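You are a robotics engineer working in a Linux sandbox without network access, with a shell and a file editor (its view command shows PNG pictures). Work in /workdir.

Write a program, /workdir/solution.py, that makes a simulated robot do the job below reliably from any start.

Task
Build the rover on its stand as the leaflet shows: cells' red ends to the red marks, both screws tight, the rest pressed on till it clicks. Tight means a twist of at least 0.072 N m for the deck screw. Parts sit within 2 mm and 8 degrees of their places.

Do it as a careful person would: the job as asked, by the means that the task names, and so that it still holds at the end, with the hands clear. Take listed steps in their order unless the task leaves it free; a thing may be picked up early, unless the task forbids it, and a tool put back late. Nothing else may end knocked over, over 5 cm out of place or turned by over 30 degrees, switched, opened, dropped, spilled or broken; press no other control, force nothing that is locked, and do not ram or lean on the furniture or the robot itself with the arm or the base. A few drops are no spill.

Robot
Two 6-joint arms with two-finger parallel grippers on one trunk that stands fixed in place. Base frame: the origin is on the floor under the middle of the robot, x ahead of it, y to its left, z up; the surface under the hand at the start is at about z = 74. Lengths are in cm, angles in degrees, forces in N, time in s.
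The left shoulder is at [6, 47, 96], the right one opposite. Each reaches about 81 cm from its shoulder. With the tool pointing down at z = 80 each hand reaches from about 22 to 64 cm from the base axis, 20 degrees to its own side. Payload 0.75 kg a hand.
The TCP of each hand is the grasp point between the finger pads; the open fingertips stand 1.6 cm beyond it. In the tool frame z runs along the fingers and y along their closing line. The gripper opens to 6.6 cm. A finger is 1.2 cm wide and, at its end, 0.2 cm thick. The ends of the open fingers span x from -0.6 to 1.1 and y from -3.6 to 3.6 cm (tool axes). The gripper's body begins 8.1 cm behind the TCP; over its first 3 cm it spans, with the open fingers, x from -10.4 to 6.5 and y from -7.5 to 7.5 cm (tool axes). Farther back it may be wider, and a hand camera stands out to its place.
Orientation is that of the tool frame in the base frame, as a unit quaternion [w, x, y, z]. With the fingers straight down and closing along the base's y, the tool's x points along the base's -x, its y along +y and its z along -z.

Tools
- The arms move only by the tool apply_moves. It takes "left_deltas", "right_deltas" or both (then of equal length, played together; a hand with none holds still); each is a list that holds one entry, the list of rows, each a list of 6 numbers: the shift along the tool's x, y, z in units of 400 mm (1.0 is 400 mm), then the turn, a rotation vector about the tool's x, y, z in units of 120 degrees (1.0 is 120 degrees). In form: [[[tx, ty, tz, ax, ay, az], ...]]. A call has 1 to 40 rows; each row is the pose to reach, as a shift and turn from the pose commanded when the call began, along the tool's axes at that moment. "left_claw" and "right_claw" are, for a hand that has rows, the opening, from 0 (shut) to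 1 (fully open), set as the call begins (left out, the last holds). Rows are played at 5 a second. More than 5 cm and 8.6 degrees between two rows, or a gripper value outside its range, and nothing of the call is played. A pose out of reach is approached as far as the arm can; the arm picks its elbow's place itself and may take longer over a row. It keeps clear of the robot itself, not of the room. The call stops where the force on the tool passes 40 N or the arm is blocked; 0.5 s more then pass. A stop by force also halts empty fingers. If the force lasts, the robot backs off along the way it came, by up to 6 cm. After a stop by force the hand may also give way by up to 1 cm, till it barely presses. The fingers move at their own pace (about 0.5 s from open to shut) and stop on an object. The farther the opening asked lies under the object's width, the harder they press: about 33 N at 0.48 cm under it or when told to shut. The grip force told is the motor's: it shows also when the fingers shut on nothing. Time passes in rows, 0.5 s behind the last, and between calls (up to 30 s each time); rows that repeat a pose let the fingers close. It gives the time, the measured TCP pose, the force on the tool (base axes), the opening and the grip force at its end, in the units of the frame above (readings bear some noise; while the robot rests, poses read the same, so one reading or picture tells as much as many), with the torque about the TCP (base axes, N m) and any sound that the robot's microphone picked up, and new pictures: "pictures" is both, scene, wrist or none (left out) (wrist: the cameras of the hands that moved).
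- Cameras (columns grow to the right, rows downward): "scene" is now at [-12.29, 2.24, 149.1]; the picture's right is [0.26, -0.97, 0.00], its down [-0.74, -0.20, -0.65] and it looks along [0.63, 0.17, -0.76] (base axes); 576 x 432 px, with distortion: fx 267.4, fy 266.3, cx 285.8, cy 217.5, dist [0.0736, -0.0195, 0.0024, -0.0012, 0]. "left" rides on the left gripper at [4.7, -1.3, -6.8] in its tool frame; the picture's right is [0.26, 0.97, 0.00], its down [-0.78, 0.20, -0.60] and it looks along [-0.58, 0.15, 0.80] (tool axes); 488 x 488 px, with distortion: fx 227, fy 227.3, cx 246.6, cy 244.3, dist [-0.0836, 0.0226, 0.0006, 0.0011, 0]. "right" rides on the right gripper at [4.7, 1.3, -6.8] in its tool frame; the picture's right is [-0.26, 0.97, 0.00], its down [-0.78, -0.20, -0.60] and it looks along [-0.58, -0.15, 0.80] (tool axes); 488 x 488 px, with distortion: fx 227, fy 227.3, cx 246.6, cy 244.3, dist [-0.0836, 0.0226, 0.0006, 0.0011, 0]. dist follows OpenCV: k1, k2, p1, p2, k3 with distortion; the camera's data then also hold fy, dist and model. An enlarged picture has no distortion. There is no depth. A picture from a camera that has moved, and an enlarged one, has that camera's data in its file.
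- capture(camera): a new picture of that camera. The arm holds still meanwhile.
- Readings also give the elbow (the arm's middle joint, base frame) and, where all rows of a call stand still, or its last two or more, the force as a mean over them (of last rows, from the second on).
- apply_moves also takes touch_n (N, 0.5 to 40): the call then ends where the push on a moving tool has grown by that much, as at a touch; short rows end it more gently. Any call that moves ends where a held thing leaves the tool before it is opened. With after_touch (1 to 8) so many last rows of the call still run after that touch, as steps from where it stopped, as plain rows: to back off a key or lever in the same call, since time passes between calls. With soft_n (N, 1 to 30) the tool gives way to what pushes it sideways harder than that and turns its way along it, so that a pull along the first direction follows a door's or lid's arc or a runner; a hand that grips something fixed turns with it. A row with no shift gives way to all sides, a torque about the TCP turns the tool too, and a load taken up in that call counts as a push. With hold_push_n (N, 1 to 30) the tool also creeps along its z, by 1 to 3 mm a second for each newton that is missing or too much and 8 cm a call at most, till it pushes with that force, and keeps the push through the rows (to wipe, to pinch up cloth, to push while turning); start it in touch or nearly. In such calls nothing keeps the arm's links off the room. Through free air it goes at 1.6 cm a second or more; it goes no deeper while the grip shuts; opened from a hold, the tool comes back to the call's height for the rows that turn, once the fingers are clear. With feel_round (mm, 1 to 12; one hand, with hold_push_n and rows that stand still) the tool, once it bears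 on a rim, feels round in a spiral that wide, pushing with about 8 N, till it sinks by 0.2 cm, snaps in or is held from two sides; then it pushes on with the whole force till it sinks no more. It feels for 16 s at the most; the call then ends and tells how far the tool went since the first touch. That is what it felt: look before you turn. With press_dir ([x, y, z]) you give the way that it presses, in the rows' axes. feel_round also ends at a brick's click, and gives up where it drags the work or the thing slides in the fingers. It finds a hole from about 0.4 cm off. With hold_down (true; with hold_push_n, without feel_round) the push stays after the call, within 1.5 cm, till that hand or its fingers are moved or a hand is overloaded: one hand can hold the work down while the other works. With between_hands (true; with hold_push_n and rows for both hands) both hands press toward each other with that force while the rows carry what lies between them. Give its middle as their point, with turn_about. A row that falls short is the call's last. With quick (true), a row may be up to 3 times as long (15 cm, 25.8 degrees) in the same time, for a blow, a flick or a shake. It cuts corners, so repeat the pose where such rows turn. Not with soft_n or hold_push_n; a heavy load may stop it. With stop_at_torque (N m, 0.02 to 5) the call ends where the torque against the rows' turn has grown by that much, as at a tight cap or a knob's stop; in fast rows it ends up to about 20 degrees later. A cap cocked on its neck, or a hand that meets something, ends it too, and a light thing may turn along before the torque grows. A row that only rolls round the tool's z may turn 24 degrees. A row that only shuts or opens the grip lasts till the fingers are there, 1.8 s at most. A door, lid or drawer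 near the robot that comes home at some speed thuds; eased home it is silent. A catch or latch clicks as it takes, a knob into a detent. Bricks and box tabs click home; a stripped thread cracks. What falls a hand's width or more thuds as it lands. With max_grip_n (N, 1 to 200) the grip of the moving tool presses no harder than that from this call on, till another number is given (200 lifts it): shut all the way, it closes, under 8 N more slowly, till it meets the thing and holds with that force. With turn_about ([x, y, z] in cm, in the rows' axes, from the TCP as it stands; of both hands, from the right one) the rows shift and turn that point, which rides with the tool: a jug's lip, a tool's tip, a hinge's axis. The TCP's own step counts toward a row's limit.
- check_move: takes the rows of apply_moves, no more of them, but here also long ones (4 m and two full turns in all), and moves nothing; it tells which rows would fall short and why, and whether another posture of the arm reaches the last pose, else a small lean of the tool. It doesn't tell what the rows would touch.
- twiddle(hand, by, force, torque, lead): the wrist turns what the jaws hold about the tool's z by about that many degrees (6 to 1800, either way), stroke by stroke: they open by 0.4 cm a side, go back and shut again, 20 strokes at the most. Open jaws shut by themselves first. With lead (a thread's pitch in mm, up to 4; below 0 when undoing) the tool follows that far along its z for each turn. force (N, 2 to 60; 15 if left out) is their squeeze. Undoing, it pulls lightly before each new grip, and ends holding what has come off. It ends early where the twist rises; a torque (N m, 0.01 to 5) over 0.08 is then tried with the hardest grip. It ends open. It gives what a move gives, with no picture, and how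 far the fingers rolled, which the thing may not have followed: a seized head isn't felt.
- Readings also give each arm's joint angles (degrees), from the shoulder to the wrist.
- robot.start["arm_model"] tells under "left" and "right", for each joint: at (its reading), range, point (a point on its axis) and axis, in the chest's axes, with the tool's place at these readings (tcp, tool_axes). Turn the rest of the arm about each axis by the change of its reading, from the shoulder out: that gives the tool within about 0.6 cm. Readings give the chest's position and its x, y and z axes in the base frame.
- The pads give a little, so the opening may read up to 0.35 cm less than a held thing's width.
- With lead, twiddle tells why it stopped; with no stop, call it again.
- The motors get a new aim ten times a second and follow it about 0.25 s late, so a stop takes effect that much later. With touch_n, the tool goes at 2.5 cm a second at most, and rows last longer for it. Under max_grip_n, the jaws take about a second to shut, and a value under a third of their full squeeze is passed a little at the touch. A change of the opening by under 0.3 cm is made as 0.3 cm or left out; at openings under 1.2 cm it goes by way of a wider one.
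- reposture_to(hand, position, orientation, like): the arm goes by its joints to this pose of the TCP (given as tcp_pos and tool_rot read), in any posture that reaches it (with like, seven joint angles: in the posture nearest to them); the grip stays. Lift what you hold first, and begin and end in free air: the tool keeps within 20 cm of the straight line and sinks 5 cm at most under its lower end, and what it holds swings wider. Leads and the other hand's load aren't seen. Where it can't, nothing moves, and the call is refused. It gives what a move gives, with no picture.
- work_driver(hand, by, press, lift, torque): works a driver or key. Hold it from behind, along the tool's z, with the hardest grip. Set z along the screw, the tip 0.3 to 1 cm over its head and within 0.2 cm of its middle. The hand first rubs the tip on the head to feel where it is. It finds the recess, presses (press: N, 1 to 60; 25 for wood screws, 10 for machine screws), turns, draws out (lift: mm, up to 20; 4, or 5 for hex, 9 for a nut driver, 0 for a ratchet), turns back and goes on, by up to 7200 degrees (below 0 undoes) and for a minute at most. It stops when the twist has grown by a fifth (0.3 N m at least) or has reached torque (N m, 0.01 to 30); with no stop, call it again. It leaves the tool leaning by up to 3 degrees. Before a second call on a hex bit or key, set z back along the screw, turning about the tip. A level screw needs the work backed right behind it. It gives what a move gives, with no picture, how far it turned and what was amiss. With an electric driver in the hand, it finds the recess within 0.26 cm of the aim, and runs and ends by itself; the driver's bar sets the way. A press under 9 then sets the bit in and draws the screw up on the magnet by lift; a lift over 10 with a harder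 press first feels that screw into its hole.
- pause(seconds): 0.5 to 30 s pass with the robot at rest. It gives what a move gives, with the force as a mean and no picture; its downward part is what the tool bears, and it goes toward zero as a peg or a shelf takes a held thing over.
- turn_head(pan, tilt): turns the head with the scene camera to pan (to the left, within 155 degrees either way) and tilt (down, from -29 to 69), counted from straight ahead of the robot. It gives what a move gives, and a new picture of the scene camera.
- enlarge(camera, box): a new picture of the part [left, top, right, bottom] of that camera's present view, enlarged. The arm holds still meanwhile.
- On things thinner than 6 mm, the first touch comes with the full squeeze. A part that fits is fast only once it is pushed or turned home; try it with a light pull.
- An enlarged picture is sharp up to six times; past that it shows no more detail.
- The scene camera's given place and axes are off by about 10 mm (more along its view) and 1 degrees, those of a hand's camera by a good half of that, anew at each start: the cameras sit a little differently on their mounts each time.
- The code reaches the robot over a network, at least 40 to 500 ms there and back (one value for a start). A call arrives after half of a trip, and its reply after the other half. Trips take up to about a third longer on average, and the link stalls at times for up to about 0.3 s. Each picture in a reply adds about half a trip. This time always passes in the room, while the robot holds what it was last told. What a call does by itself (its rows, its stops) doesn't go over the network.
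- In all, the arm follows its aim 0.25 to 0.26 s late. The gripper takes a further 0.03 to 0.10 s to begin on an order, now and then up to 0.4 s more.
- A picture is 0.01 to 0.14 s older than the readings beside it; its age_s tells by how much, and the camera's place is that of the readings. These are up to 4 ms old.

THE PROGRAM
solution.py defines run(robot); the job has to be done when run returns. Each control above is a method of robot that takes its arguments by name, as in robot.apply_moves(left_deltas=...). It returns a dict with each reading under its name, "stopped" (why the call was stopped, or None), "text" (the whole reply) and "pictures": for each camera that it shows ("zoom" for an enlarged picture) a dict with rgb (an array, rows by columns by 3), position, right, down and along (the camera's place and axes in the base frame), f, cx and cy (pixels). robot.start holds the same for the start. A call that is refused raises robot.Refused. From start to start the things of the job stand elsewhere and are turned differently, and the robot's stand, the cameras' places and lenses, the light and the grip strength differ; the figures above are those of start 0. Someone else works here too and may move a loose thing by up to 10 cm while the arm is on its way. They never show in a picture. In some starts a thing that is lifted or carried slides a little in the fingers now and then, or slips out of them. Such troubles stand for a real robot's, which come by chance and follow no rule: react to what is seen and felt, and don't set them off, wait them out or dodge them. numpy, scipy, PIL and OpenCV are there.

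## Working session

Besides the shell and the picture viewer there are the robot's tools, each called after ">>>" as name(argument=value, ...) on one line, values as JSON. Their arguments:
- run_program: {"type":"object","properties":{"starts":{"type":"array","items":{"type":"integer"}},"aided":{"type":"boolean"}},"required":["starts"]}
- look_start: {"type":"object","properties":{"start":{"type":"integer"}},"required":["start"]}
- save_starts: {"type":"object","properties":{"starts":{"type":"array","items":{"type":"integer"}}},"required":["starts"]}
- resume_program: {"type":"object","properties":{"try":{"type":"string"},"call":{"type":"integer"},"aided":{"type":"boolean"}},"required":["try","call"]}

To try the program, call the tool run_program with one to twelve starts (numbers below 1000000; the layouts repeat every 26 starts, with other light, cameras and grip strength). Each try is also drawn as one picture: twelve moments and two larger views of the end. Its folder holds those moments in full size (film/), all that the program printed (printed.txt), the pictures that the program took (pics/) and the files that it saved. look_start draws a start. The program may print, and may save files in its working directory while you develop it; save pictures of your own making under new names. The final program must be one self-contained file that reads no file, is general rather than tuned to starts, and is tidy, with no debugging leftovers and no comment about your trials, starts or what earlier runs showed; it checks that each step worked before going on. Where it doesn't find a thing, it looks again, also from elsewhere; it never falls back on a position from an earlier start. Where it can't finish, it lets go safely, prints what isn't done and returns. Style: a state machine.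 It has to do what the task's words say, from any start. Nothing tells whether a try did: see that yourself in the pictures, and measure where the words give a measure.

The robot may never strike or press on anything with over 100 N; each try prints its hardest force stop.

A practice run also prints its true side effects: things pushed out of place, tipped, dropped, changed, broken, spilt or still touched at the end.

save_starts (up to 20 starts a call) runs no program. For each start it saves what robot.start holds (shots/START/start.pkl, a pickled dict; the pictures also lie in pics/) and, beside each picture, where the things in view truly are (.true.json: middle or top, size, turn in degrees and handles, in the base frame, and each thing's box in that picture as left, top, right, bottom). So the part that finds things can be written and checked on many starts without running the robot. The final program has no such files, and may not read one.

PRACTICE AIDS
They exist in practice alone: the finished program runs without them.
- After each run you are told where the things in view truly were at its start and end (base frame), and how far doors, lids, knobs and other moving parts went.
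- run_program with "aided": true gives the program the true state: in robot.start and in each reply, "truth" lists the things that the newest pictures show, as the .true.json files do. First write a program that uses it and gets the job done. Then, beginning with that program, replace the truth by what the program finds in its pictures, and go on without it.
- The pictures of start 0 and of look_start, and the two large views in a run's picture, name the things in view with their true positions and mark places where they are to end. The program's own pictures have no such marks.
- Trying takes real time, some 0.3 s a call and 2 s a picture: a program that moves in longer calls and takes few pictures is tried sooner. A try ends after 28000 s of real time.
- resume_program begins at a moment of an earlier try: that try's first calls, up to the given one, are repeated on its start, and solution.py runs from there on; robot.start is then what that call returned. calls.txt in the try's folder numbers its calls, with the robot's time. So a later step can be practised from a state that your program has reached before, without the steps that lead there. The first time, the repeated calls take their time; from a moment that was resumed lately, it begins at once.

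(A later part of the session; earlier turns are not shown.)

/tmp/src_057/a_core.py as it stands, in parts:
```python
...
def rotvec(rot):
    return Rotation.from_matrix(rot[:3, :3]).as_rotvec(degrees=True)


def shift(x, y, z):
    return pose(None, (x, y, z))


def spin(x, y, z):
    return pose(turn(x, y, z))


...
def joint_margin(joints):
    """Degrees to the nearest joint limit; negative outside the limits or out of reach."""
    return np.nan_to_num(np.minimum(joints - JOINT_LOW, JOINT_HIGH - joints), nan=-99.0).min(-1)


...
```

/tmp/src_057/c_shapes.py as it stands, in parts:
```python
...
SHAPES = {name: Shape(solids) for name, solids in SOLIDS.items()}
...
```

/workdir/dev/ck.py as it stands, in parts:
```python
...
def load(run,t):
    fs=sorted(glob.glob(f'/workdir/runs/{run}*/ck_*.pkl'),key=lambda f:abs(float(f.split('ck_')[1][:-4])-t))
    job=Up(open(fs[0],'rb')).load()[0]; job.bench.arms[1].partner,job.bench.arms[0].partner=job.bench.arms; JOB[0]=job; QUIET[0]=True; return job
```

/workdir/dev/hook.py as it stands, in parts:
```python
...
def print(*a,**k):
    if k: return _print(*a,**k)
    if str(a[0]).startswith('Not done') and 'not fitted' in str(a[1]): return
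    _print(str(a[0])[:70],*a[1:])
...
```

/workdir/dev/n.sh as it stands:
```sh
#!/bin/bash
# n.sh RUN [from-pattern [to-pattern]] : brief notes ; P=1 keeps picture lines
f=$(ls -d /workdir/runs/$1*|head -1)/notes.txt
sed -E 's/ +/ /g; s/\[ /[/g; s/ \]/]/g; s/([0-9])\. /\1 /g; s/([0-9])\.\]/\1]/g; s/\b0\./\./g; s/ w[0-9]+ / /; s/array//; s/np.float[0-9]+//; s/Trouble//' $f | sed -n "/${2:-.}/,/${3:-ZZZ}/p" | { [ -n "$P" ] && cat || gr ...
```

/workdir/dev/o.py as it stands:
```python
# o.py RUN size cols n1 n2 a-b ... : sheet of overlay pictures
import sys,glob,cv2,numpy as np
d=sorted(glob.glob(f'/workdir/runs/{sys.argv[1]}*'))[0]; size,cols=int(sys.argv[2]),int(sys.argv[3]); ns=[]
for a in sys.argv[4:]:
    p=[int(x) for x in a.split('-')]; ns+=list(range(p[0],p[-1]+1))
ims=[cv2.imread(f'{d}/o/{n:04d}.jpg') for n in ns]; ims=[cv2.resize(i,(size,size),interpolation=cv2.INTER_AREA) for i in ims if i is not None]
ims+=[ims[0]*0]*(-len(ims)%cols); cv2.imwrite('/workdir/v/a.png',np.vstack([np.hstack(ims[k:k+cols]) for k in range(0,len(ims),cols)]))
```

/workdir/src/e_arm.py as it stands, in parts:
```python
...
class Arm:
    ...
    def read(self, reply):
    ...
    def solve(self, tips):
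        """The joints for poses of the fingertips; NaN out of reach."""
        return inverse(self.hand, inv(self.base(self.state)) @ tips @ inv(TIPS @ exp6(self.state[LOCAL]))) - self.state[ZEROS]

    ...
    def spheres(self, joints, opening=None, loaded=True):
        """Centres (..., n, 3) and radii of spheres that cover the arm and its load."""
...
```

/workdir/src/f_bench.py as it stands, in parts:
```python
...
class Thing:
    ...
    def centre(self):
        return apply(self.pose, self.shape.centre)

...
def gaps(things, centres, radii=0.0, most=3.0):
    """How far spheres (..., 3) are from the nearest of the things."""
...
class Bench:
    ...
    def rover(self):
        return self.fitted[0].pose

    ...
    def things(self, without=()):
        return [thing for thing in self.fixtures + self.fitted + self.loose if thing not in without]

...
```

```bash
cd /workdir && cat src/e_arm.py; ls runs/060_start21; for d in $(ls runs | tail -45); do n=$(grep -c "Not done" runs/$d/printed.txt 2>/dev/null); c=$(wc -l < runs/$d/calls.txt); echo -n "$d:nd$n:c$c  "; done
```

```text
# ---------------------------------------------------------------- cameras and arms

class Trouble(Exception):
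    """A step did not work out."""


def camera_pose(picture):
    return pose(np.c_[picture["right"], picture["down"], picture["along"]], picture["position"])


class Camera:
    def __init__(self, robot, name):
        first = robot.start["pictures"][name]
        self.robot, self.name, self.tint = robot, name, table_tint(first["rgb"])
        self.size, self.focal = np.array(first["rgb"].shape[1::-1]), first["f"]
        self.centre, self.bulge = np.array([first["cx"], first["cy"]]), first.get("dist", (0, 0))

    def enlarged(self, slopes):
        """An enlarged picture that holds the rays (x, y, 1) with these slopes."""
        slopes = np.clip(slopes, -1.3, 1.3)
        r2 = (slopes ** 2).sum(1, keepdims=True)
        pixels = slopes * (1 + self.bulge[0] * r2 + self.bulge[1] * r2 ** 2) * self.focal + self.centre
        low, high = np.clip(pixels.min(0), 0, self.size), np.clip(pixels.max(0), 0, self.size)
        half = self.size / 2 * np.clip(((high - low) / self.size).max(), 1 / 6, 0.96)
        middle = np.clip((low + high) / 2, half, self.size - half)
        window = [int(round(v)) for v in np.r_[middle - half, middle + half]]
        return self.robot.enlarge(camera=self.name, box=window)["pictures"]["zoom"]

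    def look(self, eye, points, margin):
        """A view of points, with a margin (cm) round them."""
        seen = apply(inv(eye), points)
        depth = np.maximum(seen[:, 2:], 0.5)
        picture = self.enlarged(np.vstack([(seen[:, :2] + m) / depth for m in (-margin, margin)]))
        return View(balanced(picture["rgb"], self.tint), picture["f"], (picture["cx"] - 0.5, picture["cy"] - 0.5), eye)


FULL_OPENING, FULL_GRIP = 6.6, 200
TIPS = shift(0.3, 0, 1.7)  # the frame of the fingertips in that of the tool
STIFFNESS = np.radians([185.0, 200, 325, 63, 70, 20])  # N m a degree
HAND_MIDDLE = np.array([0, 0, -10.0])
ELBOW_WEIGHT, WRIST_WEIGHT, HAND_WEIGHT, MOST_MOMENT = 8.3, 4.3, 8.3, 11.5  # N, and N m that a shoulder can raise
FAST, SLOW, STIRRING = (4.0, 7.0), (0.5, 2.0), (0.07, 0.7)  # cm and degrees a row

# What is learnt about an arm from pictures: where its base stands, the zeros of its joints, how the camera sits,
# what is left over at the present place, and how the load sits in the fingers.
BASE, ZEROS, MOUNT, LOCAL, GRIP = (np.arange(6) + 6 * k for k in range(5))
DOUBTS = np.array([(1.3, 1.3, 0.3, 0.3, 0.3, 0.8), (0.7, 0.4, 0.4, 3.5, 1.5, 2.2), (0.35, 0.35, 0.6, 0.5, 0.6, 0.6),
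                   (0.025, 0.025, 0.025, 0.08, 0.08, 0.08), (0, 0, 0, 0, 0, 0)])

# How far the motors stop short of their aims: by a bias and a band of friction, both growing with the hand's lever.
BIAS, BIAS_RATE = np.array([(0, 0.13, -0.31, 0, 0, 0), (0, 3.17, 0, 4.6, 2.5, 0)])
BAND, BAND_RATE = np.array([(0.14, 0.33, 0.33, 0.14, 0.15, 0.16), (0, 1.58, 0, 0, 0, 0)])
SCATTER = np.array([0.15, 0.25, 0.3, 0.45, 0.4, 0.45])

# Spheres that cover the hand, in the frame of the fingertips. Those of the fingers, mostly mere points, move with them.
HAND_SPHERES = np.array([(x, y, -10.2, 1.35) for y in np.linspace(-6.8, 6.8, 7)
                         for x in (-2.9 + 0.03 * y * y, 1.5 - 0.013 * y * y)]
                        + [(-1.5, 0, -13.4, 3.3), (-5.6, 0, -13.9, 2.4), (-8.3, 0, -13.3, 2.6), (0, 0, -18, 3.6)]
                        + [(x, y, z, 1.3) for x, z in ((-10.4, -12.1), (-10.6, -13.2), (4.8, -9.7)) for y in (-1.3, 1.3)])
FINGER_SPHERES = np.array([(x, y, -back, 0) for back in (0, 0.4, 0.9, 1.5, 2.2, 3, 4)
                           for x in np.linspace(-0.5 - 0.365 * back, 0.5 + 0.195 * back, 3 if back < 2 else 4)
                           for y in (0.103 * back, 0.143 + 0.448 * back)]
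                          + [(x, y, -back, 1.1) for xs, y, back in (((-1.4, 1.0), 1.6, 5.2), ((-1.8, 1.5), 1.9, 6.6),
                                                                    ((-1.3, 1.1), 1.9, 8.3)) for x in xs])


def hand_spheres(tips, opening):
    """Centres (..., n, 3) and radii of the spheres of a hand at poses (..., 4, 4) of its fingertips."""
    local = np.vstack([HAND_SPHERES, FINGER_SPHERES, FINGER_SPHERES * [1, -1, 1, 1]])
    sides = np.repeat([0, 0.5, -0.5], [len(HAND_SPHERES), len(FINGER_SPHERES), len(FINGER_SPHERES)])
    centres = local[:, :3] + (np.asarray(opening)[..., None] * sides)[..., None] * EY
    return centres @ np.swapaxes(tips[..., :3, :3], -1, -2) + tips[..., None, :3, 3], local[:, 3]


class Arm:
    """One arm. Its joints are the motors' angles; its poses are those of the true fingertips on the bench."""

    def __init__(self, robot, hand):
        self.robot, self.hand, self.camera = robot, hand, Camera(robot, hand)
        self.state, self.doubt = np.zeros(DOUBTS.size), np.diag(DOUBTS.ravel() ** 2)
        self.bias, self.band, self.weight = BIAS.copy(), BAND.copy(), 0.0
        self.joints, self.load, self.seat, self.in_step, self.parked = None, None, np.eye(4), False, False
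        self.shut, self.heard, self.partner = False, "", None
        self.read(robot.start)
        self.aim = self.reading
        self.mount = inv(self.reading @ TIPS) @ camera_pose(robot.start["pictures"][hand])

    def read(self, reply):
        w, x, y, z = reply[self.hand + "_tool_rot"]
        self.reading = pose(Rotation.from_quat([x, y, z, w]).as_matrix(), reply[self.hand + "_tcp_pos"])
        self.opening, self.heard = reply[self.hand + "_gripper_width"], self.heard + str(reply.get("heard") or "")
        self.force, self.squeeze = np.array(reply[self.hand + "_wrist_force"]), reply[self.hand + "_gripper_force"]
        rough = np.delete(reply[self.hand + "_joint angles"], 2).astype(float)
        weights = 1 / np.repeat([0.012, 0.06], 3)
        slopes = rates(functools.partial(forward, self.hand), rough, np.zeros(3)) * weights[:, None]
        left_over = step_to(forward(self.hand, rough), self.reading, np.zeros(3)) * weights
        joints = rough + np.linalg.solve(slopes.T @ slopes + np.eye(6) / 0.03 ** 2, slopes.T @ left_over)
        if self.joints is not None:
            self.forget(np.exp(-norm(joints - self.joints) / 60))
        self.joints = joints

    def forget(self, kept):
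        """What was left over at one place holds less at another."""
        fade = np.ones(len(self.state))
        fade[LOCAL] = kept
        self.state = self.state * fade
        self.doubt = self.doubt * np.outer(fade, fade) + np.diag(DOUBTS.ravel() ** 2 * (1 - fade ** 2))

    def shaken(self, point, far=1.0):
        """The work, to which the arm's base is reckoned, may have slid about a point; by how far, in mm."""
        arm = SHOULDER[self.hand] - point
        ways = np.array([(0.1, 0, 0, 0, 0, 0), (0, 0.1, 0, 0, 0, 0), np.r_[np.radians(np.cross(EZ, arm)), EZ] * 0.6])
        self.doubt[np.ix_(BASE, BASE)] += far ** 2 * ways.T @ ways

    def carry(self, load, seat=np.eye(4), doubts=np.zeros(6)):
        """Notes what the fingers hold, where, and how well that is known."""
        self.load, self.seat = load, seat
        self.state[GRIP] = self.doubt[GRIP] = self.doubt[:, GRIP] = 0
        self.doubt[GRIP, GRIP] = np.square(doubts)

    def base(self, state):
        return nudged(np.eye(4), SHOULDER[self.hand], state[BASE])

    def tips(self, joints=None, state=None):
        joints, state = self.joints if joints is None else joints, self.state if state is None else state
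        return self.base(state) @ forward(self.hand, joints + state[ZEROS]) @ TIPS @ exp6(state[LOCAL])

    def solve(self, tips):
        """The joints for poses of the fingertips; NaN out of reach."""
        return inverse(self.hand, inv(self.base(self.state)) @ tips @ inv(TIPS @ exp6(self.state[LOCAL]))) - self.state[ZEROS]

    def lens(self, state):
        return self.mount @ exp6(state[MOUNT])

    def eye(self, state=None):
        state = self.state if state is None else state
        return self.tips(None, state) @ self.lens(state)

    def held(self, state=None):
        """The pose of the load in the frame of the fingertips."""
        return nudged(self.seat, np.zeros(3), (self.state if state is None else state)[GRIP])

    def spread(self, predict, point):
        slopes = rates(predict, self.state, point)
        return slopes @ self.doubt @ slopes.T

    def learn(self, predict, seen, information, point, floor=(0.01, 0.1)):
        """Takes in that a pose, which depends on the state, was seen."""
        slopes = rates(predict, self.state, point)
        noise = np.linalg.inv(information + 1e-4 * np.eye(6)) + np.diag(np.repeat(floor, 3) ** 2)
        gain = np.linalg.solve(slopes @ self.doubt @ slopes.T + noise, slopes @ self.doubt).T
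        self.state = self.state + gain @ step_to(predict(self.state), seen, point)
        self.doubt = self.doubt - gain @ slopes @ self.doubt

    def touches(self, predict, point, way, short):
        """Takes in that a point of a pose has met something, though it seemed to be short of it along a way."""
        seen = predict(self.state)
        information = np.zeros((6, 6))
        information[:3, :3] = np.outer(way, way) / 0.04 ** 2
        self.learn(predict, shift(*way * short) @ seen, information, point)

    def fingers(self):
        """The fingers as (shape, pose) pairs."""
        return [(Shape(solids), self.tips()) for solids in finger_solids(self.opening)]

    def hiding(self):
        """The fingers and their load as (shape, pose) pairs."""
        return self.fingers() + ([(self.load.shape, self.tips() @ self.held())] if self.load else [])

    def spheres(self, joints, opening=None, loaded=True):
        """Centres (..., n, 3) and radii of spheres that cover the arm and its load."""
        tips, (elbow, wrist) = self.tips(joints), links(self.hand, joints)[:2]
        centres, radii = hand_spheres(tips, self.opening if opening is None else opening)
        limbs = [wrist + (elbow - wrist) * share for share in np.linspace(0, 1, 7)]
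        limbs += [elbow + (SHOULDER[self.hand] - elbow) * share for share in (0.17, 0.34)]
        load = apply(self.held(), self.load.shape.hull) if self.load and loaded else np.zeros((0, 3))
        load = load @ np.swapaxes(tips[..., :3, :3], -1, -2) + tips[..., None, :3, 3]
        return (np.concatenate([centres, np.stack(limbs, -2), load], -2),
                np.r_[radii, np.full(len(limbs), 4.0), np.zeros(load.shape[-2])])

    def yielding(self, joints, force, point=np.zeros(3)):
        """How far the aims have to lie beyond the joints to give a force at a point of the fingertips' frame."""
        return joint_torques(self.hand, joints, apply(TIPS, point), force) / STIFFNESS

    def overloaded(self, joints):
        """Whether, at joints (..., 6), the arm and its load reach out too far for the shoulder to raise them."""
        moment = ELBOW_WEIGHT * np.linalg.norm((links(self.hand, joints)[0] - SHOULDER[self.hand])[..., :2], axis=-1) / 100
        for weight, point in ((WRIST_WEIGHT, -HAND_LENGTH * EZ), (HAND_WEIGHT, HAND_MIDDLE), (self.weight, 0 * EZ)):
            moment += joint_torques(self.hand, joints, point, -weight * EZ)[..., 1]
        return (moment > MOST_MOMENT) & bool(self.weight)

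    def aims(self, joints, ways):
        """The aims that bring the motors to these joints as they turn these ways."""
        lever = joint_torques(self.hand, joints, HAND_MIDDLE, EZ)
        return (joints + self.bias + BIAS_RATE * lever + (self.band + BAND_RATE * abs(lever)) * ways
                + self.yielding(joints, self.weight * EZ))

    def note_lags(self, aim, ways, travel):
        """Learns from where the motors came to rest after a move through free air."""
        miss = aim - self.aims(self.joints, ways)
        if abs(miss).max() > 4:
            self.in_step = False
            raise Trouble(f"the {self.hand} arm did not get where it was sent")
        usual = np.clip(miss, -SCATTER, SCATTER)
        self.bias += (0.8 * (miss - usual) + (0.15 if travel > 5 else 0.3) * usual) * abs(ways)
        self.band = np.clip(self.band + 0.05 * usual * ways, 0.6 * BAND, 1.5 * BAND)

    def play(self, aims, opening=None, **options):
        """Sends tool poses as rows."""
        steps = np.concatenate([self.aim[None], aims])
        parts = np.ceil(path_lengths(steps, 4.9, 8.4) + 1e-6).astype(int)
        aims = np.concatenate([between(a, b, n + 1)[1:] for a, b, n in zip(steps, steps[1:], parts)])
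        if opening is not None:
            self.shut = opening == 0
            options = {"max_grip_n": FULL_GRIP, self.hand + "_claw": float(np.clip(opening / FULL_OPENING, 0, 1)), **options}
        for some in np.array_split(aims, -(-len(aims) // 40)):
            rows = [(log6(inv(self.aim) @ t) / np.repeat([40, 120], 3)).tolist() for t in some]
            reply = self.robot.apply_moves(**{self.hand + "_deltas": [rows]}, **options)
            self.read(reply)
            self.partner.read(reply)
            self.aim = some[-1]
            if reply["stopped"]:
                for arm in (self, self.partner):
                    arm.aim, arm.in_step = arm.idle_aim(), False
                raise Trouble(f"the {self.hand} arm was stopped: {reply['stopped']}")

    def paced(self, path, pace, room):
        """Joints for the rows along a path, with a gentle start and end, and slower where there is little room."""
        lengths = np.maximum(path_lengths(forward(self.hand, path), *pace), abs(np.diff(path, axis=0)).max(1) / 10)
        if room:
            lengths /= np.clip(ndimage.minimum_filter1d(room(path), 9)[1:] / 3.2 - 0.25, 0.3, 1)
        along = np.r_[0, np.cumsum(lengths + 1e-9)]
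        marks = along[-1] - np.array([0.5, 0.15, 0])
        if marks[0] > 0.6:
            marks = np.r_[np.linspace(0.4, marks[0], int(np.ceil(marks[0] - 0.4)) + 1)[:-1], marks]
        return np.transpose([np.interp(marks[marks > 0], along, column) for column in path.T])

    def follow(self, paths, pace=FAST, opening=None, free=True, yields=0, room=None):
        """Moves along paths of joints, making up for the motors' friction."""
        before = self.joints
        rows = np.vstack([self.paced(path, pace, room) for path in paths])
        ways = np.tanh(np.diff(np.vstack([before, rows]), axis=0) / 0.004)
        aims = self.aims(np.vstack([before, rows, rows[[-1, -1]]]), np.vstack([0.7 * ways[0], ways, ways[[-1, -1]]]))
        self.play(forward(self.hand, aims + yields), opening)
        if free:
            steady = ways[-1] * (ways[-3:] * ways[-1] > 0.8).all(0)
            self.note_lags(aims[-1], steady, norm(self.joints - before))

    def line(self, goal, start=None):
        """The joints on the straight way of the fingertips to a pose.

        What an overloaded shoulder can't do falls to the other joints, which tilts the load a little."""
        start = self.tips() if start is None else start
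        path = self.solve(between(start, goal, int(path_lengths(np.array([start, goal]), 0.5, 2)[0]) + 3))
        if joint_margin(path).min() < -2:
            raise Trouble(f"the {self.hand} arm can't reach")
        if self.overloaded(path[0]):
            slopes = rates(lambda joints: self.tips(joints) @ self.held(), path[0], np.zeros(3)) * np.repeat([30, 1], 3)[:, None]
            stand_in = np.insert(np.linalg.lstsq(np.delete(slopes, 1, 1), -slopes[:, 1])[0], 1, 1)
            path += np.outer(np.maximum.accumulate(path[:, 1]) - path[:, 1], stand_in)
        return path

    def slide(self, goal, pace=SLOW, **options):
        self.follow([self.line(goal)], pace, **options)

    def settle(self, goal, within=(0.06, 0.5)):
        """Brings the fingertips to a pose close by, until the motors read it."""
        for _ in range(4):
            if path_lengths(np.array([self.tips(), goal]), *within)[0] < 1:
                return
            self.slide(goal)
        if norm((self.tips() - goal)[:3, 3]) > 0.6:
            self.in_step = False
            raise Trouble(f"something blocks the {self.hand} arm")

    def push(self, goal, first, last, point, rows=4):
        """With the fingertips held up near a pose, changes the force that a point of their frame gives."""
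        joints = self.solve(goal)
        yields = self.yielding(joints, np.linspace(first, last, rows + 1)[[*range(1, rows + 1), -1]], point)
        self.play(forward(self.hand, self.aims(joints, np.tanh(yields / 0.2)) + yields))

    def bear_down(self, goal, force):
        """Presses the fingertips down near a pose, and leaves it to the joints' friction to keep part of that up."""
        self.push(goal, 0 * EZ, -force * EZ, np.zeros(3))
        joints = self.solve(goal)
        self.play(forward(self.hand, self.aims(joints, np.zeros(6)) + self.yielding(joints, -force * EZ))[None])

    def stir(self, middle, point, across, twist, force):
        """Moves a point of the fingertips' frame once round an ellipse and twists to and fro, while it gives a force."""
        angles = np.linspace(0, 2 * np.pi, 17)
        steps = np.c_[np.c_[np.cos(angles), np.sin(angles)] @ across, np.outer(np.sin(2 * angles), twist)]
        path = self.solve(np.array([nudged(middle, apply(middle, point), step) for step in steps]))
        self.follow([np.vstack([self.joints, path])], STIRRING, free=False, yields=self.yielding(self.joints, force, point))

    def idle_aim(self):
        return forward(self.hand, self.aims(self.joints, np.zeros(6)))

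    def relax(self):
        """Takes back any push."""
        self.play(np.array([self.idle_aim()] * 2))

    def set_opening(self, opening, **options):
        self.play(np.array([self.aim] * 4), opening, **options)

    def grip(self, firmly):
        """Shuts the fingers softly, so that nothing is flicked away, and then harder: on thin things, from a little way off."""
        self.set_opening(0, max_grip_n=6)
        self.set_opening(0, max_grip_n=FULL_GRIP if firmly else 11)
        if firmly and self.squeeze < 15:
            self.set_opening(self.opening + 0.35)
            self.set_opening(0)

    def renew_aim(self):
        """Gives the arm an aim that is known outright: to stay where it is."""
        self.bias = BIAS.copy()
        aim = self.idle_aim()
        x, y, z, w = Rotation.from_matrix(aim[:3, :3]).as_quat().tolist()
        self.read(self.robot.reposture_to(hand=self.hand, position=aim[:3, 3].tolist(), orientation=[w, x, y, z],
                                          like=np.insert(self.joints, 2, 0).tolist()))
        self.aim, self.in_step = aim, True
calls.txt
ck_1001.1.pkl
ck_1033.4.pkl
ck_1177.6.pkl
ck_1287.5.pkl
ck_1397.6.pkl
ck_1544.4.pkl
ck_155.9.pkl
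ck_1596.7.pkl
ck_161.7.pkl
ck_1726.3.pkl
ck_1757.6.pkl
ck_1860.5.pkl
ck_1955.3.pkl
ck_1989.7.pkl
ck_2064.1.pkl
ck_209.5.pkl
ck_2146.2.pkl
ck_2182.1.pkl
ck_2239.7.pkl
ck_2286.8.pkl
ck_2393.7.pkl
ck_2433.1.pkl
ck_2462.3.pkl
ck_2486.1.pkl
ck_2492.6.pkl
ck_2495.9.pkl
ck_2570.4.pkl
ck_258.2.pkl
ck_2597.3.pkl
ck_2745.8.pkl
ck_2886.0.pkl
ck_2892.8.pkl
ck_2913.8.pkl
ck_2917.8.pkl
ck_2937.7.pkl
ck_2944.2.pkl
ck_2947.5.pkl
ck_3104.4.pkl
ck_379.4.pkl
ck_483.0.pkl
ck_552.2.pkl
ck_667.8.pkl
ck_732.4.pkl
ck_826.1.pkl
ck_877.4.pkl
ck_903.8.pkl
ck_908.8.pkl
ck_958.5.pkl
ck_996.5.pkl
film
film.png
notes.txt
o
pics
printed.txt
solution.py
torque.txt
037_start0:nd0:c325  038_start0:nd0:c1338  038_start1:nd0:c611  038_start2:nd0:c379  038_start3:nd0:c1333  039_start3:nd0:c90  040_start3:nd0:c136  041_start0:nd0:c1424  041_start1:nd0:c1139  041_start2:nd1:c2436  041_start3:nd0:c668  042_start2:nd0:c644  043_start3:nd0:c653  044_start3:nd0:c752  045_start2:nd0:c470  046_start3:nd0:c461  047_start4:nd1:c2234  047_start5:nd0:c1047  047_start6:nd0:c988  047_start7:nd0:c954  048_start10:nd0:c1021  048_start11:nd1:c1542  048_start8:nd0:c514  048_start9:nd0:c764  049_start8:nd0:c371  050_start8:nd0:c401  051_start11:nd0:c324  052_start13:nd0:c1046  052_start14:nd0:c436  052_start15:nd0:c1082  052_start16:nd0:c1084  053_start14:nd0:c366  054_start14:nd0:c368  055_start14:nd0:c369  056_start14:nd0:c368  057_start17:nd1:c741  057_start18:nd0:c1254  057_start19:nd0:c1038  057_start20:nd0:c1129  058_start18:nd0:c696  059_start18:nd0:c730  060_start21:nd0:c1378  060_start22:nd0:c1291  060_start23:nd0:c1041  060_start24:nd0:c699  
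```

```bash
cd /workdir && cat runs/060_start21/printed.txt | tail -30 | cut -c1-200; cat dev/b.sh; cat dev/ck.py; python3 dev/o.py 060_start21 400 4 343-350
```

```text
pick: the left arm was stopped: stopped in row 9 (left hand): the held
set_down: the left arm was stopped: stopped in row 6 (left hand): the 
insert: the rover can't be made out
pick: the grip on the red dome is 0.0 cm wide, which doesn't fit
choose: there is no way to bring the red dome to its place
choose: there is no way to bring the red dome to its place
pick: the grip on the red dome is 0.0 cm wide, which doesn't fit
hunt: the red dome is nowhere to be seen
hunt: the red dome is nowhere to be seen
choose: there is no way to bring the red dome to its place
choose: there is no way to bring the red dome to its place
choose: there is no way to bring the red dome to its place
hunt: the red dome is nowhere to be seen
#!/bin/bash
# b.sh RUN [from [to]] : very brief notes
/workdir/dev/n.sh "$@" | sed -E 's/ R (aim|[0-9.]+)( \[[^]]*\])?: m / /g; s/ #[0-9]+//g' | cut -c1-${W:-600}
# exec'd helper: load a checkpoint offline
import os,sys,glob
_cwd=os.getcwd(); os.makedirs('/tmp/w',exist_ok=True); os.chdir('/tmp/w')
exec(''.join(open(f).read() for f in sorted(glob.glob('/workdir/src/*.py')))+open('/workdir/dev/hook.py').read())
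os.chdir(_cwd); print=_print
def load(run,t):
    fs=sorted(glob.glob(f'/workdir/runs/{run}*/ck_*.pkl'),key=lambda f:abs(float(f.split('ck_')[1][:-4])-t))
    job=Up(open(fs[0],'rb')).load()[0]; job.bench.arms[1].partner,job.bench.arms[0].partner=job.bench.arms; JOB[0]=job; QUIET[0]=True; return job
```

View /workdir/v/a.png

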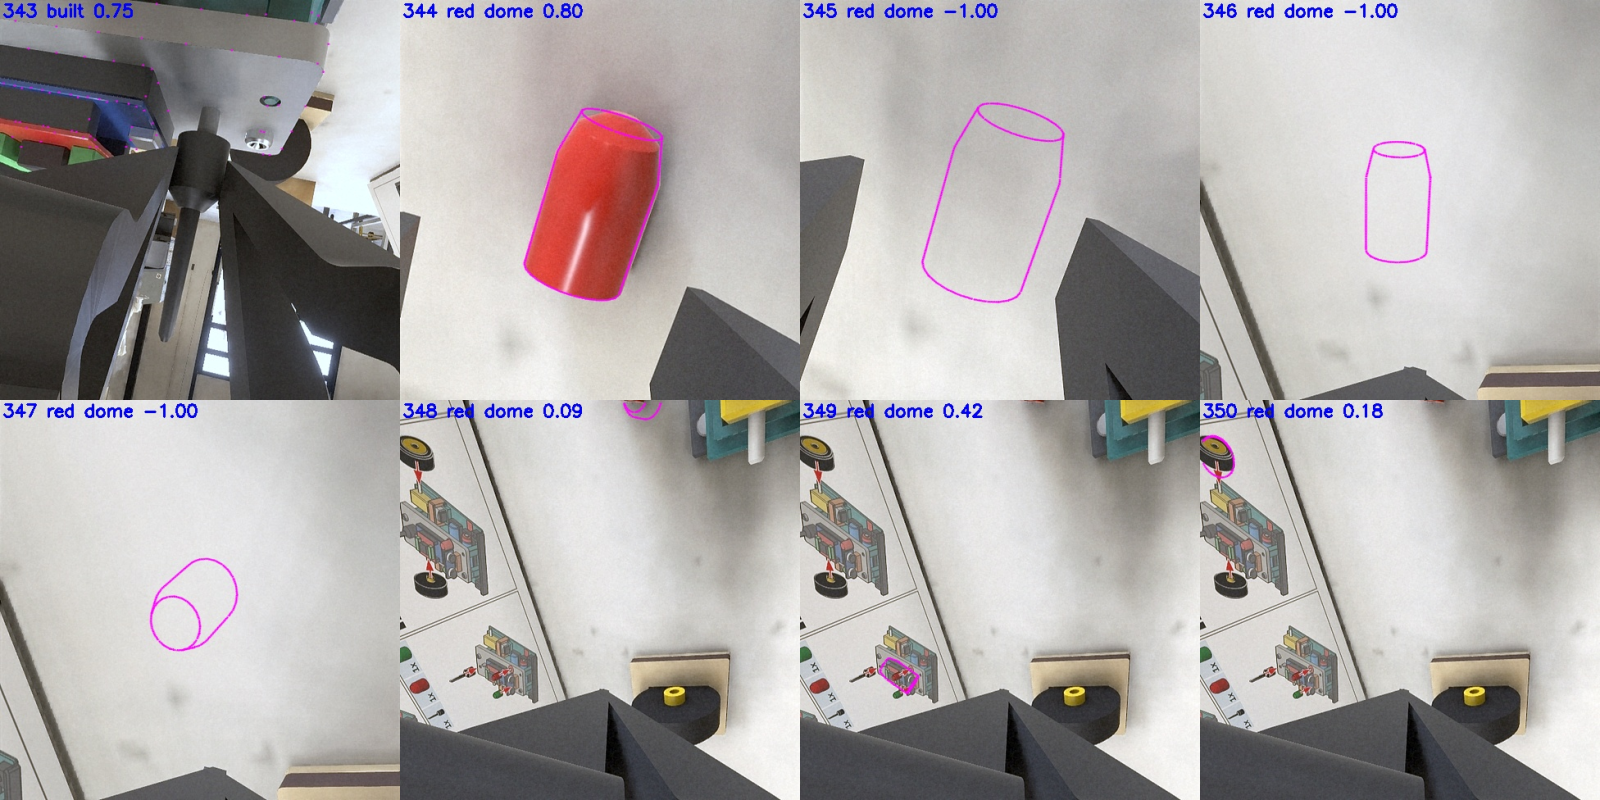

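```bash
cd /workdir && cat dev/t55.py | head -50; cat > dev/t63.py <<'E'
exec(open('/workdir/dev/ck.py').read())
job=load('060_start21',2492.6); b=job.bench
print(b.rover[:3,3],rotvec(b.rover))
for t in b.things(): print(t.kind,t.centre.round(1),end='; ')
print(); print(SHAPES['stand'].bounds.round(1).tolist())
print(b.built.low,b.built.high)
E
python3 dev/t63.py; grep -n "CK" runs/060_start21/notes.txt | tail -22 | cut -c1-100
```

```text
exec(open('/workdir/dev/ck.py').read())
job=load('057_start17',1085); b=job.bench; arm=b.arms[1]
print([(t.kind,t.centre.round(1)) for t in b.loose if t.kind=='screw'], b.holder.pose[:3,3], b.driver.points.min(0), b.driver.points.max(0), [ (t.kind,t.centre.round(1)) for t in b.fixtures if t.kind=='leaflet'])
p=np.array([63.4,-16.4,74.35])
out=[]
for way in range(-60,100,10):
  for tilt in range(0,75,5):
    for roll in range(0,360,15):
        t=shift(*p)@spin(0,0,way)@spin(0,180-tilt,0)@spin(0,0,roll)
        if abs(t[2,1])>0.3: continue
        q=arm.solve(t)
        if not joint_margin(q)>0: continue
        c,r=arm.spheres(q,2.0); m=r>0
        gs={k:gaps([th],c[m],r[m],5.0) for k,th in (('drv',b.driver),('hold',b.holder),('leaf',b.fixtures[4]))}
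        gs['tab']=c[m][:,2]-r[m]-74
        k=min(gs,key=lambda k:gs[k].min()); i=gs[k].argmin()
        out.append((gs[k].min(),way,tilt,roll,k,i,r[m][i],c[m][i].round(1),q.round(0),{k:round(v.min(),1) for k,v in gs.items()}))
out.sort(key=lambda o:-o[0])
for o in out[:14]: print(o)
[47.05  3.64 76.8 ] [ -0.    -0.   -90.11]
platform [-9.6 -0.2 79. ]; turret [ 4.5 46.8 89.6]; turret [  4.6 -47.4  89.7]; stand [47.4  3.6 75.4]; leaflet [73.9 -0.1 87.2]; holder [ 58.8 -30.6  77.5]; lump [ 41.  -28.4  74.6]; lump [43.1 26.7 74.6]; lump [55.3 -8.5 74.6]; lump [57.9 20.3 74.6]; lump [49.  59.5 76.5]; driver [ 58.3 -30.5  85.7]; chassis [47.3  3.6 78.6]; motor [51.  -0.7 77.9]; motor [51.   7.9 77.9]; clip [49.2  0.  78.1]; clip [49.3  7.2 78.1]; cell [46.   3.6 77.7]; cell [42.9  3.6 77.7]; bumper [40.2  3.6 77.6]; deck [47.3  3.6 80.8]; screw [40.8  5.4 80.4]; screw [53.7  2.5 80.4]; controller [48.   3.6 81.5]; shield [47.6  3.6 82.7]; sonar [42.   3.6 82.4]; antenna [52.1  3.6 83.8]; wheel [55.  -8.1 77.1]; wheel [57.6 20.  77. ]; green dome [ 50.2 -32.5  74.6]; red dome [58.7  4.3 72.4]; 
[[[-4.9, -8.1, -2.8], [4.9, 8.8, -2.5]], [[-1.0, -7.7, -2.5], [1.0, -7.3, 0.0]], [[-1.0, 7.9, -2.5], [1.0, 8.3, 0.0]], [[5.4, -4.5, -2.5], [5.8, -2.9, 0.0]], [[5.4, -0.3, -2.5], [5.8, 1.3, 0.0]], [[-5.8, -4.5, -2.5], [-5.4, -2.9, 0.0]], [[-5.8, -0.3, -2.5], [-5.4, 1.3, 0.0]]]
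[-5.92 -7.99 -0.3 ] [ 5.92  7.78 10.  ]
572:CK call 882
593:CK call 914
604:CK call 930
621:CK call 959
632:CK call 980
655:CK call 1027
662:CK call 1044
677:CK call 1068
681:CK call 1069
689:CK call 1073
693:CK call 1074
719:CK call 1113
726:CK call 1126
758:CK call 1204
793:CK call 1283
799:CK call 1287
803:CK call 1288
809:CK call 1292
813:CK call 1293
821:CK call 1297
825:CK call 1298
858:CK call 1377
```

```bash
cd /workdir && sed -n 662,725p runs/060_start21/notes.txt | cut -c1-220; cat > dev/t63.py <<'E'
exec(open('/workdir/dev/ck.py').read())
job=load('060_start21',2492.6); b=job.bench
dome=[t for t in b.loose if t.kind=='red dome'][0]
for arm in b.arms:
  for p in (np.array([58.1,5.4,74.4]),np.array([57.3,3.6,74.4]),np.array([60,3.6,74.4])):
    out=[]
    ts=np.array([shift(*p)@spin(0,0,way)@spin(0,180-tilt,0)@spin(0,0,roll) for way in range(0,360,10) for tilt in range(0,80,5) for roll in range(0,360,15)])
    ps=np.array([(way,tilt,roll) for way in range(0,360,10) for tilt in range(0,80,5) for roll in range(0,360,15)])
    q=arm.solve(ts); ok=joint_margin(q)>0
    ts,ps,q=ts[ok],ps[ok],q[ok]
    c,r=arm.spheres(q,2.0); 
    g=np.minimum(gaps(b.things([dome]),c,r,5.0),np.where(r>0,c[...,2]-r-74,9))
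    gm=g.min(1)
    print(arm.hand,p,ok.sum())
    for i in np.argsort(-gm)[:4]: print('  ',gm[i].round(2),ps[i],q[i].round(0),joint_margin(q[i]).round(0),ts[i][2,1].round(2))
E
python3 dev/t63.py
```

```text
CK call 1044
choose t2433 w1659 red dome
   #346 red dome -1.00 sh0.00 [0. 0. 0. 0. 0. 0.] n25 r2.5 0.0s
   #347 red dome -1.00 sh0.00 [0. 0. 0. 0. 0. 0.] n1 r2.5 0.0s
hunt t2436 w1660 red dome
   #348 red dome 0.09 sh0.39 [ -0.23  -0.06   0.34  88.51 -13.07  -2.8 ] n25 r1.3 0.0s
   #349 red dome 0.42 sh1.00 [-0.04 -0.    0.16  3.54 23.97 86.46] n700 r1.1 0.6s
   #350 red dome 0.18 sh0.82 [ -0.55  -0.51   0.24  54.25 -98.81  34.98] n700 r1.1 0.6s
   #351 red dome 0.30 sh0.62 [  0.51  -0.99  -1.23 -28.91  -5.57  77.52] n700 r1.1 0.6s
   #352 red dome 0.44 sh0.70 [ 0.3   0.1  -0.49 19.51  3.26 -9.85] n700 r1.1 0.6s
   #353 red dome 0.31 sh1.00 [  1.13  -0.54   1.2   93.55 -75.92 -23.56] n700 r1.1 0.5s
   #354 red dome 0.38 sh1.00 [ -0.06   0.6    0.34 120.93  46.77 117.95] n700 r1.1 0.5s
   #355 red dome 0.78 sh1.00 [  0.33  -0.16  -0.56  -2.39   0.8  -23.93] n25 r1.3 0.1s
   #356 red dome 0.79 sh1.00 [   0.37   -0.47   -1.01    0.61    1.02 -170.22] n25 r2.5 0.2s
   #357 red dome 0.41 sh1.00 [-0.07  0.3   0.14  0.1   0.02 -3.24] n1 r2.5 0.1s
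CK call 1068
choose t2462 w1680 red dome
  !! Trouble('there is no way to bring the red dome to its place')
recover t2462 w1703 red dome
CK call 1069
choose t2486 w1709 red dome
hunt t2486 w1709 red dome
   #358 red dome 0.77 sh1.00 [  0.4   -0.32  -0.99   2.53   8.17 161.57] n25 r1.3 0.1s
   #359 red dome 0.92 sh1.00 [  0.7   -0.73  -2.05  -1.22  -6.41 -68.43] n700 r1.1 0.6s
   #360 red dome 0.52 sh0.29 [ 0.02  0.08  0.17  8.65 37.69 11.24] n700 r1.1 0.5s
   #361 red dome 0.35 sh0.64 [-1.09  0.4  -0.53  7.2  27.34 25.18] n700 r1.1 0.5s
   #362 red dome 0.87 sh1.00 [ 0.06  0.   -0.05  1.12  2.55  0.6 ] n1 r2.5 0.1s
CK call 1073
choose t2493 w1715 red dome
  !! Trouble('there is no way to bring the red dome to its place')
recover t2493 w1717 red dome
CK call 1074
choose t2496 w1718 red dome
hunt t2496 w1718 red dome
   #363 red dome 0.72 sh1.00 [  0.27  -0.37  -1.06  -0.36  -0.01 165.42] n25 r1.3 0.1s
   #364 red dome 0.92 sh1.00 [  0.65  -0.68  -2.02  -8.66  11.51 120.32] n700 r1.1 0.6s
   #365 red dome 0.67 sh0.18 [ 0.88  0.64 -0.22 12.62  7.29 74.74] n700 r1.1 0.5s
   #366 red dome 0.33 sh0.33 [   0.42    0.37    0.1    -9.75 -153.45   73.11] n700 r1.1 0.5s
   #367 red dome 0.78 sh1.00 [  0.46  -0.45  -0.84  -1.59   0.23 165.67] n25 r1.3 0.1s
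   #368 red dome 0.92 sh1.00 [ 0.26 -0.28 -0.62 15.04 22.93 70.72] n700 r1.1 0.6s
   #369 red dome 0.37 sh0.24 [  -0.1    -0.13    0.29   23.32 -114.83   85.86] n700 r1.1 0.5s
   #370 red dome 0.90 sh0.15 [ 0.   -0.09 -1.1   7.06  0.81  5.51] n700 r1.1 0.6s
   #371 red dome 0.44 sh1.00 [   0.2    -0.43   -0.23  -45.31   30.16 -160.73] n700 r1.1 0.6s
   #372 red dome 0.44 sh0.46 [  1.06  -0.94   0.76  84.53 -39.08 -50.56] n700 r1.1 0.6s
   #373 red dome 0.43 sh0.75 [   0.94   -1.38   -0.8  -107.97  -61.93 -129.95] n700 r1.1 0.6s
   #374 red dome 0.65 sh0.55 [  0.86   0.03  -1.55  63.64 -73.87  62.29] n700 r1.1 0.7s
   #375 red dome -1.00 sh0.00 [0. 0. 0. 0. 0. 0.] n700 r1.1 0.6s
   #376 red dome 0.61 sh0.49 [  0.79  -0.8   -0.14 -79.69 -50.22 -86.1 ] n700 r1.1 0.6s
   #377 red dome 0.54 sh0.46 [  0.79  -0.22  -0.08 -51.07  -1.73 -32.89] n700 r1.1 0.6s
   #378 red dome 0.83 sh1.00 [  0.39  -1.02  -0.83   0.21  -2.51 168.68] n25 r1.3 0.1s
   #379 red dome 0.94 sh1.00 [  0.71  -1.54  -1.37 -23.64  -9.04 144.97] n700 r1.1 0.5s
   #380 red dome 0.39 sh0.87 [   0.76   -1.24   -1.19  -98.99 -113.52  -26.12] n700 r1.1 0.7s
   #381 red dome 0.31 sh1.00 [ -0.75   0.42  -0.77 -38.68 -53.94 -40.48] n700 r1.1 0.6s
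   #382 red dome 0.77 sh0.73 [  1.55  -0.95  -0.25  72.07 -16.6   29.9 ] n700 r1.1 0.6s
   #383 red dome 0.56 sh0.83 [ -0.3   -0.25   0.46  53.03 103.44  39.65] n700 r1.1 0.6s
   #384 red dome 0.42 sh0.82 [ -0.16   0.29   0.12  87.71 -30.9  -17.19] n700 r1.1 0.5s
   #385 red dome 0.49 sh1.00 [-0.04  0.19  0.18  1.08 12.73  7.06] n1 r2.5 0.1s
CK call 1113
choose t2570 w1774 red dome
pick t2570 w1775 red dome right cost 9.7 direct True red dome tilt 36>80 w1.3 at [ 68. -15.  80.]
   #386 red dome 0.50 sh1.00 [ 0.47  0.53 -0.65  6.28  1.21  1.93] n1 r0.8 0.1s
   #387 red dome 0.53 sh1.00 [ 0.13  0.01 -0.26  7.79 -7.23  8.03] n1 r0.8 0.1s
  !! Trouble("the grip on the red dome is 0.0 cm wide, which doesn't fit")
recover t2593 w1784 red dome
left [58.1  5.4 74.4] 1859
   0.35 [280  45 255] [27. 68. 46. 52. 51. 22.] 2.0 -0.68
   0.34 [280  40  90] [  28.   68.   44.   43.   53. -165.] 2.0 0.64
   0.24 [280  40 255] [28. 69. 41. 43. 54. 31.] 0.0 -0.62
   0.24 [280  40 270] [28. 69. 40. 42. 54. 16.] 0.0 -0.64
left [57.3  3.6 74.4] 1731
   -0.4 [280  50 270] [28. 68. 48. 61. 48. -0.] 1.0 -0.77
   -0.52 [280  45 270] [29. 68. 45. 51. 50.  9.] 1.0 -0.71
   -0.61 [280  55 300] [ 27.  68.  51.  70.  48. -39.] 1.0 -0.71
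   -0.62 [280  50 255] [28. 68. 49. 61. 48. 15.] 1.0 -0.74
left [60.   3.6 74.4] 1108
   0.22 [290  45 120] [ 29.  69.  45.  48.  42. 169.] 1.0 0.61
   0.2 [290  50 300] [ 28.  69.  47.  59.  41. -21.] 1.0 -0.66
   0.18 [290  50 270] [28. 69. 47. 59. 41.  9.] 1.0 -0.77
   0.16 [300  35 120] [  33.   69.   38.   24.   46. -160.] 0.0 0.5
right [58.1  5.4 74.4] 0
right [57.3  3.6 74.4] 359
   -0.98 [ 60  55 345] [ 39.  69.  49.  65.  21. -94.] 1.0 -0.21
   -1.0 [ 60  55 285] [  39.   69.   50.   67.   21. -156.] 1.0 -0.79
   -1.02 [ 50  50 150] [ 42.  68.  50.  26.  17. 116.] 2.0 0.38
   -1.04 [ 60  50 270] [  39.   69.   45.   44.   25. -149.] 0.0 -0.77
right [60.   3.6 74.4] 0
```

```bash
cd /workdir && cat dev/n.sh; grep -v "^   #\|CK call\| R " runs/060_start22/notes.txt | grep -B3 -A3 '!!' | cut -c1-190 | head -120
```

```text
#!/bin/bash
# n.sh RUN [from-pattern [to-pattern]] : brief notes ; P=1 keeps picture lines
f=$(ls -d /workdir/runs/$1*|head -1)/notes.txt
sed -E 's/ +/ /g; s/\[ /[/g; s/ \]/]/g; s/([0-9])\. /\1 /g; s/([0-9])\.\]/\1]/g; s/\b0\./\./g; s/ w[0-9]+ / /; s/array//; s/np.float[0-9]+//; s/Trouble//' $f | sed -n "/${2:-.}/,/${3:-ZZZ}/p" | { [ -n "$P" ] && cat || grep -v '^ #'; } | grep -v '^choose\|^carry t\|^check t\|^recover t\|^set_down t' | sed -E 's/^CK call /CK/' | sed -E "s/ F \[[^]]*\]( g [0-9.]+ [0-9.]+)?//; s/apply_moves //; s/ direct True//" | cut -c1-130 | awk '/^(pick|hunt|poke)/{printf "\n"} {printf "%s;",$0}'; echo
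 P 16 [ 0  2 -3] F [-3 -1 19] g 0.55 27.8 snap
choose t994 w601 deck
pick t994 w603 deck right cost 0.0 direct True deck tilt 15>10 w5.79 at [ 55. -32.  76.]
  !! Trouble('the deck is not where it was')
recover t1004 w607 deck
choose t1005 w607 deck
hunt t1008 w610 deck
--
  off [-0.04 -0.06  0.06]
carry t1191 w739 screw
watch t1203 w754 screw
  !! Trouble("the rover can't be made out")
recover t1210 w765 screw
carry t1221 w768 screw
watch t1227 w781 screw
--
  watch 2 [ 0.09  0.03  0.07  0.27 -6.96 -0.77] [0.37 0.77 0.52]
insert t1295 w844 screw
  hold 15 [ 0.  -0.2  4. ] 0
  !! Trouble("the rover can't be made out")
recover t1322 w875 screw
set_down t1340 w888 screw
choose t1354 w896 screw
--
  off [-0.07  0.01  0.22]
carry t1388 w913 screw
watch t1397 w924 screw
  !! Trouble("the rover can't be made out")
recover t1403 w936 screw
carry t1412 w938 screw
watch t1418 w985 screw
--
  watch 2 [-0.01 -0.   -0.    0.4   0.46 -0.07] [ 0.17 -0.85  0.5 ]
insert t1477 w1041 screw
  hold 15 [ 0.  -0.2  4. ] 0
  !! Trouble("the rover can't be made out")
recover t1498 w1068 screw
set_down t1517 w1082 screw
choose t1530 w1091 screw
--
  watch 2 [  0.44   0.13   0.63   1.54 -21.72  -0.23] [ 0.17 -0.85  0.5 ]
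insert t1634 w1179 screw
  hold 15 [ 0.  -0.2  4. ] 0
  !! Trouble("the left arm can't reach")
recover t1656 w1198 screw
carry t1665 w1205 screw
set_down t1665 w1213 screw
--
check t1973 w1439 screw
  check (np.float64(0.25), array([ 0.24, -0.02, -0.4 , -0.07,  1.  ,  0.76]))
  check (np.float64(0.23), array([ 0.36, -0.01, -0.35,  2.11,  2.53,  0.81]))
  !! Trouble('the screw is not in its place')
recover t1985 w1447 screw
choose t1987 w1448 screw
hunt t1989 w1450 screw
choose t2033 w1488 screw
pick t2033 w1491 screw right cost 16.2 direct False screw tilt 65>23 w0.9 at [ 52. -11.  83.]
  !! Trouble('the screw is not where it was')
recover t2042 w1495 screw
choose t2044 w1495 screw
pick t2047 w1500 screw right cost 22.0 direct False screw tilt 74>32 w0.9 at [ 52. -12.  83.]
  !! Trouble('the screw is not where it was')
recover t2059 w1504 screw
choose t2061 w1505 screw
hunt t2064 w1507 screw
choose t2073 w1514 screw
pick t2073 w1515 screw right cost 0.8 direct True screw tilt 4>20 w0.9 at [ 53. -12.  83.]
  !! Trouble('the screw is not where it was')
recover t2083 w1518 screw
choose t2084 w1519 screw
pick t2087 w1521 screw right cost 1.8 direct True screw tilt 8>20 w0.9 at [ 52. -11.  81.]
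  !! Trouble("the right arm can't reach")
recover t2095 w1525 screw
choose t2100 w1526 screw
pick t2100 w1528 screw right cost 7.4 direct True screw tilt 17>30 w0.9 at [ 52. -11.  81.]
--
   > 999 apply_moves heard: snap
choose t2491 w1786 shield
pick t2491 w1786 shield left cost 5.9 direct True shield tilt 40>40 w3.52 at [64. 16. 75.]
  !! Trouble("the grip on the shield is 3.74 cm wide, which doesn't fit")
recover t2515 w1796 shield
choose t2521 w1799 shield
pick t2523 w1801 shield left cost 6.0 direct True shield tilt 40>40 w3.52 at [65. 16. 75.]
```

```bash
cd /workdir && awk '/^carry t1191/,/^carry t1221/' runs/060_start22/notes.txt | cut -c1-170; awk '/^insert t1295/,/^set_down t1340/' runs/060_start22/notes.txt | cut -c1-170
```

```text
carry t1191 w739 screw
   #155 screw 0.82 sh0.77 [ 0.02 -0.05 -0.5  -3.33 -3.43 -0.52] n7 r0.9 0.7s
   #156 screw 0.05 sh0.92 [  0.14  -0.99  -1.07 -10.92  -1.22  -1.23] n7 r0.9 0.5s
   #157 screw 0.05 sh0.84 [-0.05  0.19  0.02  0.77 -1.67  3.77] n25 r0.9 1.3s
   #158 screw 0.32 sh0.84 [-0.05  0.23  0.03  0.52 -1.3   8.04] n7 r2.6 0.6s
   #159 screw 0.32 sh0.84 [-0.05  0.23  0.03  0.52 -1.3   8.04] n25 r2.6 1.4s
watch t1203 w754 screw
   #160 built 0.50 sh0.17 [-0.02 -0.05  0.02  0.12  0.16  0.01] n7 r0.8 0.4s
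   #161 built 0.50 sh0.18 [-0.02 -0.05  0.02  0.13  0.16  0.01] n25 r0.8 0.9s
   #162 built 0.51 sh0.17 [-0.02 -0.05  0.01  0.16  0.16  0.01] n9 r0.8 0.8s
   #163 built 0.50 sh0.17 [-0.02 -0.04  0.01  0.12  0.17  0.01] n45 r2.4 0.9s
   #164 built 0.55 sh0.31 [-0.04  0.01  0.01  0.15  0.24  0.04] n7 r0.8 0.5s
   #165 built 0.56 sh0.31 [-0.03  0.01  0.01  0.16  0.22  0.04] n25 r0.8 1.1s
   #166 built 0.56 sh0.30 [-0.03  0.01  0.01  0.16  0.22  0.06] n9 r0.8 0.8s
   #167 built 0.56 sh0.30 [-0.03  0.01  0.01  0.1   0.24  0.05] n45 r2.4 0.9s
  !! Trouble("the rover can't be made out")
recover t1210 w765 screw
carry t1221 w768 screw
insert t1295 w844 screw
   #206 built 0.54 sh0.31 [ 0.05 -0.08  0.04  0.05 -0.09 -0.09] n7 r0.7 0.3s
   #207 built 0.56 sh0.33 [ 0.05 -0.08  0.05 -0.01 -0.07 -0.08] n25 r0.7 0.8s
  hold 15 [ 0.  -0.2  4. ] 0
   #208 built 0.74 sh0.88 [ 0.11  0.    0.02  0.34 -0.24 -0.22] n7 r0.8 0.6s
   #209 built 0.51 sh0.11 [-0.02  0.01 -0.01  0.05  0.1   0.03] n7 r0.7 0.7s
   #210 built 0.51 sh0.11 [-0.02  0.01 -0.01  0.1   0.12  0.02] n25 r0.7 1.9s
   #211 built 0.51 sh0.11 [-0.02  0.02 -0.01  0.1   0.1   0.04] n9 r0.8 0.5s
   #212 built 0.53 sh0.11 [-0.02 -0.   -0.01  0.01  0.07 -0.01] n45 r2.4 0.8s
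   #213 built 0.51 sh0.23 [-0.04  0.03 -0.05  0.27  0.13  0.  ] n7 r0.7 0.3s
   #214 built 0.52 sh0.23 [-0.04  0.03 -0.05  0.29  0.12  0.01] n25 r0.7 0.8s
   #215 built 0.51 sh0.23 [-0.05  0.02 -0.05  0.2   0.16 -0.01] n9 r0.8 0.6s
   #216 built 0.52 sh0.22 [-0.05  0.03 -0.05  0.28  0.13 -0.01] n45 r2.4 1.0s
  !! Trouble("the rover can't be made out")
recover t1322 w875 screw
set_down t1340 w888 screw
```

```bash
cd /workdir && cat dev/o.py; python3 dev/o.py 060_start22 400 4 155 156 158 160 164 206 209 213
```

```text
# o.py RUN size cols n1 n2 a-b ... : sheet of overlay pictures
import sys,glob,cv2,numpy as np
d=sorted(glob.glob(f'/workdir/runs/{sys.argv[1]}*'))[0]; size,cols=int(sys.argv[2]),int(sys.argv[3]); ns=[]
for a in sys.argv[4:]:
    p=[int(x) for x in a.split('-')]; ns+=list(range(p[0],p[-1]+1))
ims=[cv2.imread(f'{d}/o/{n:04d}.jpg') for n in ns]; ims=[cv2.resize(i,(size,size),interpolation=cv2.INTER_AREA) for i in ims if i is not None]
ims+=[ims[0]*0]*(-len(ims)%cols); cv2.imwrite('/workdir/v/a.png',np.vstack([np.hstack(ims[k:k+cols]) for k in range(0,len(ims),cols)]))
```

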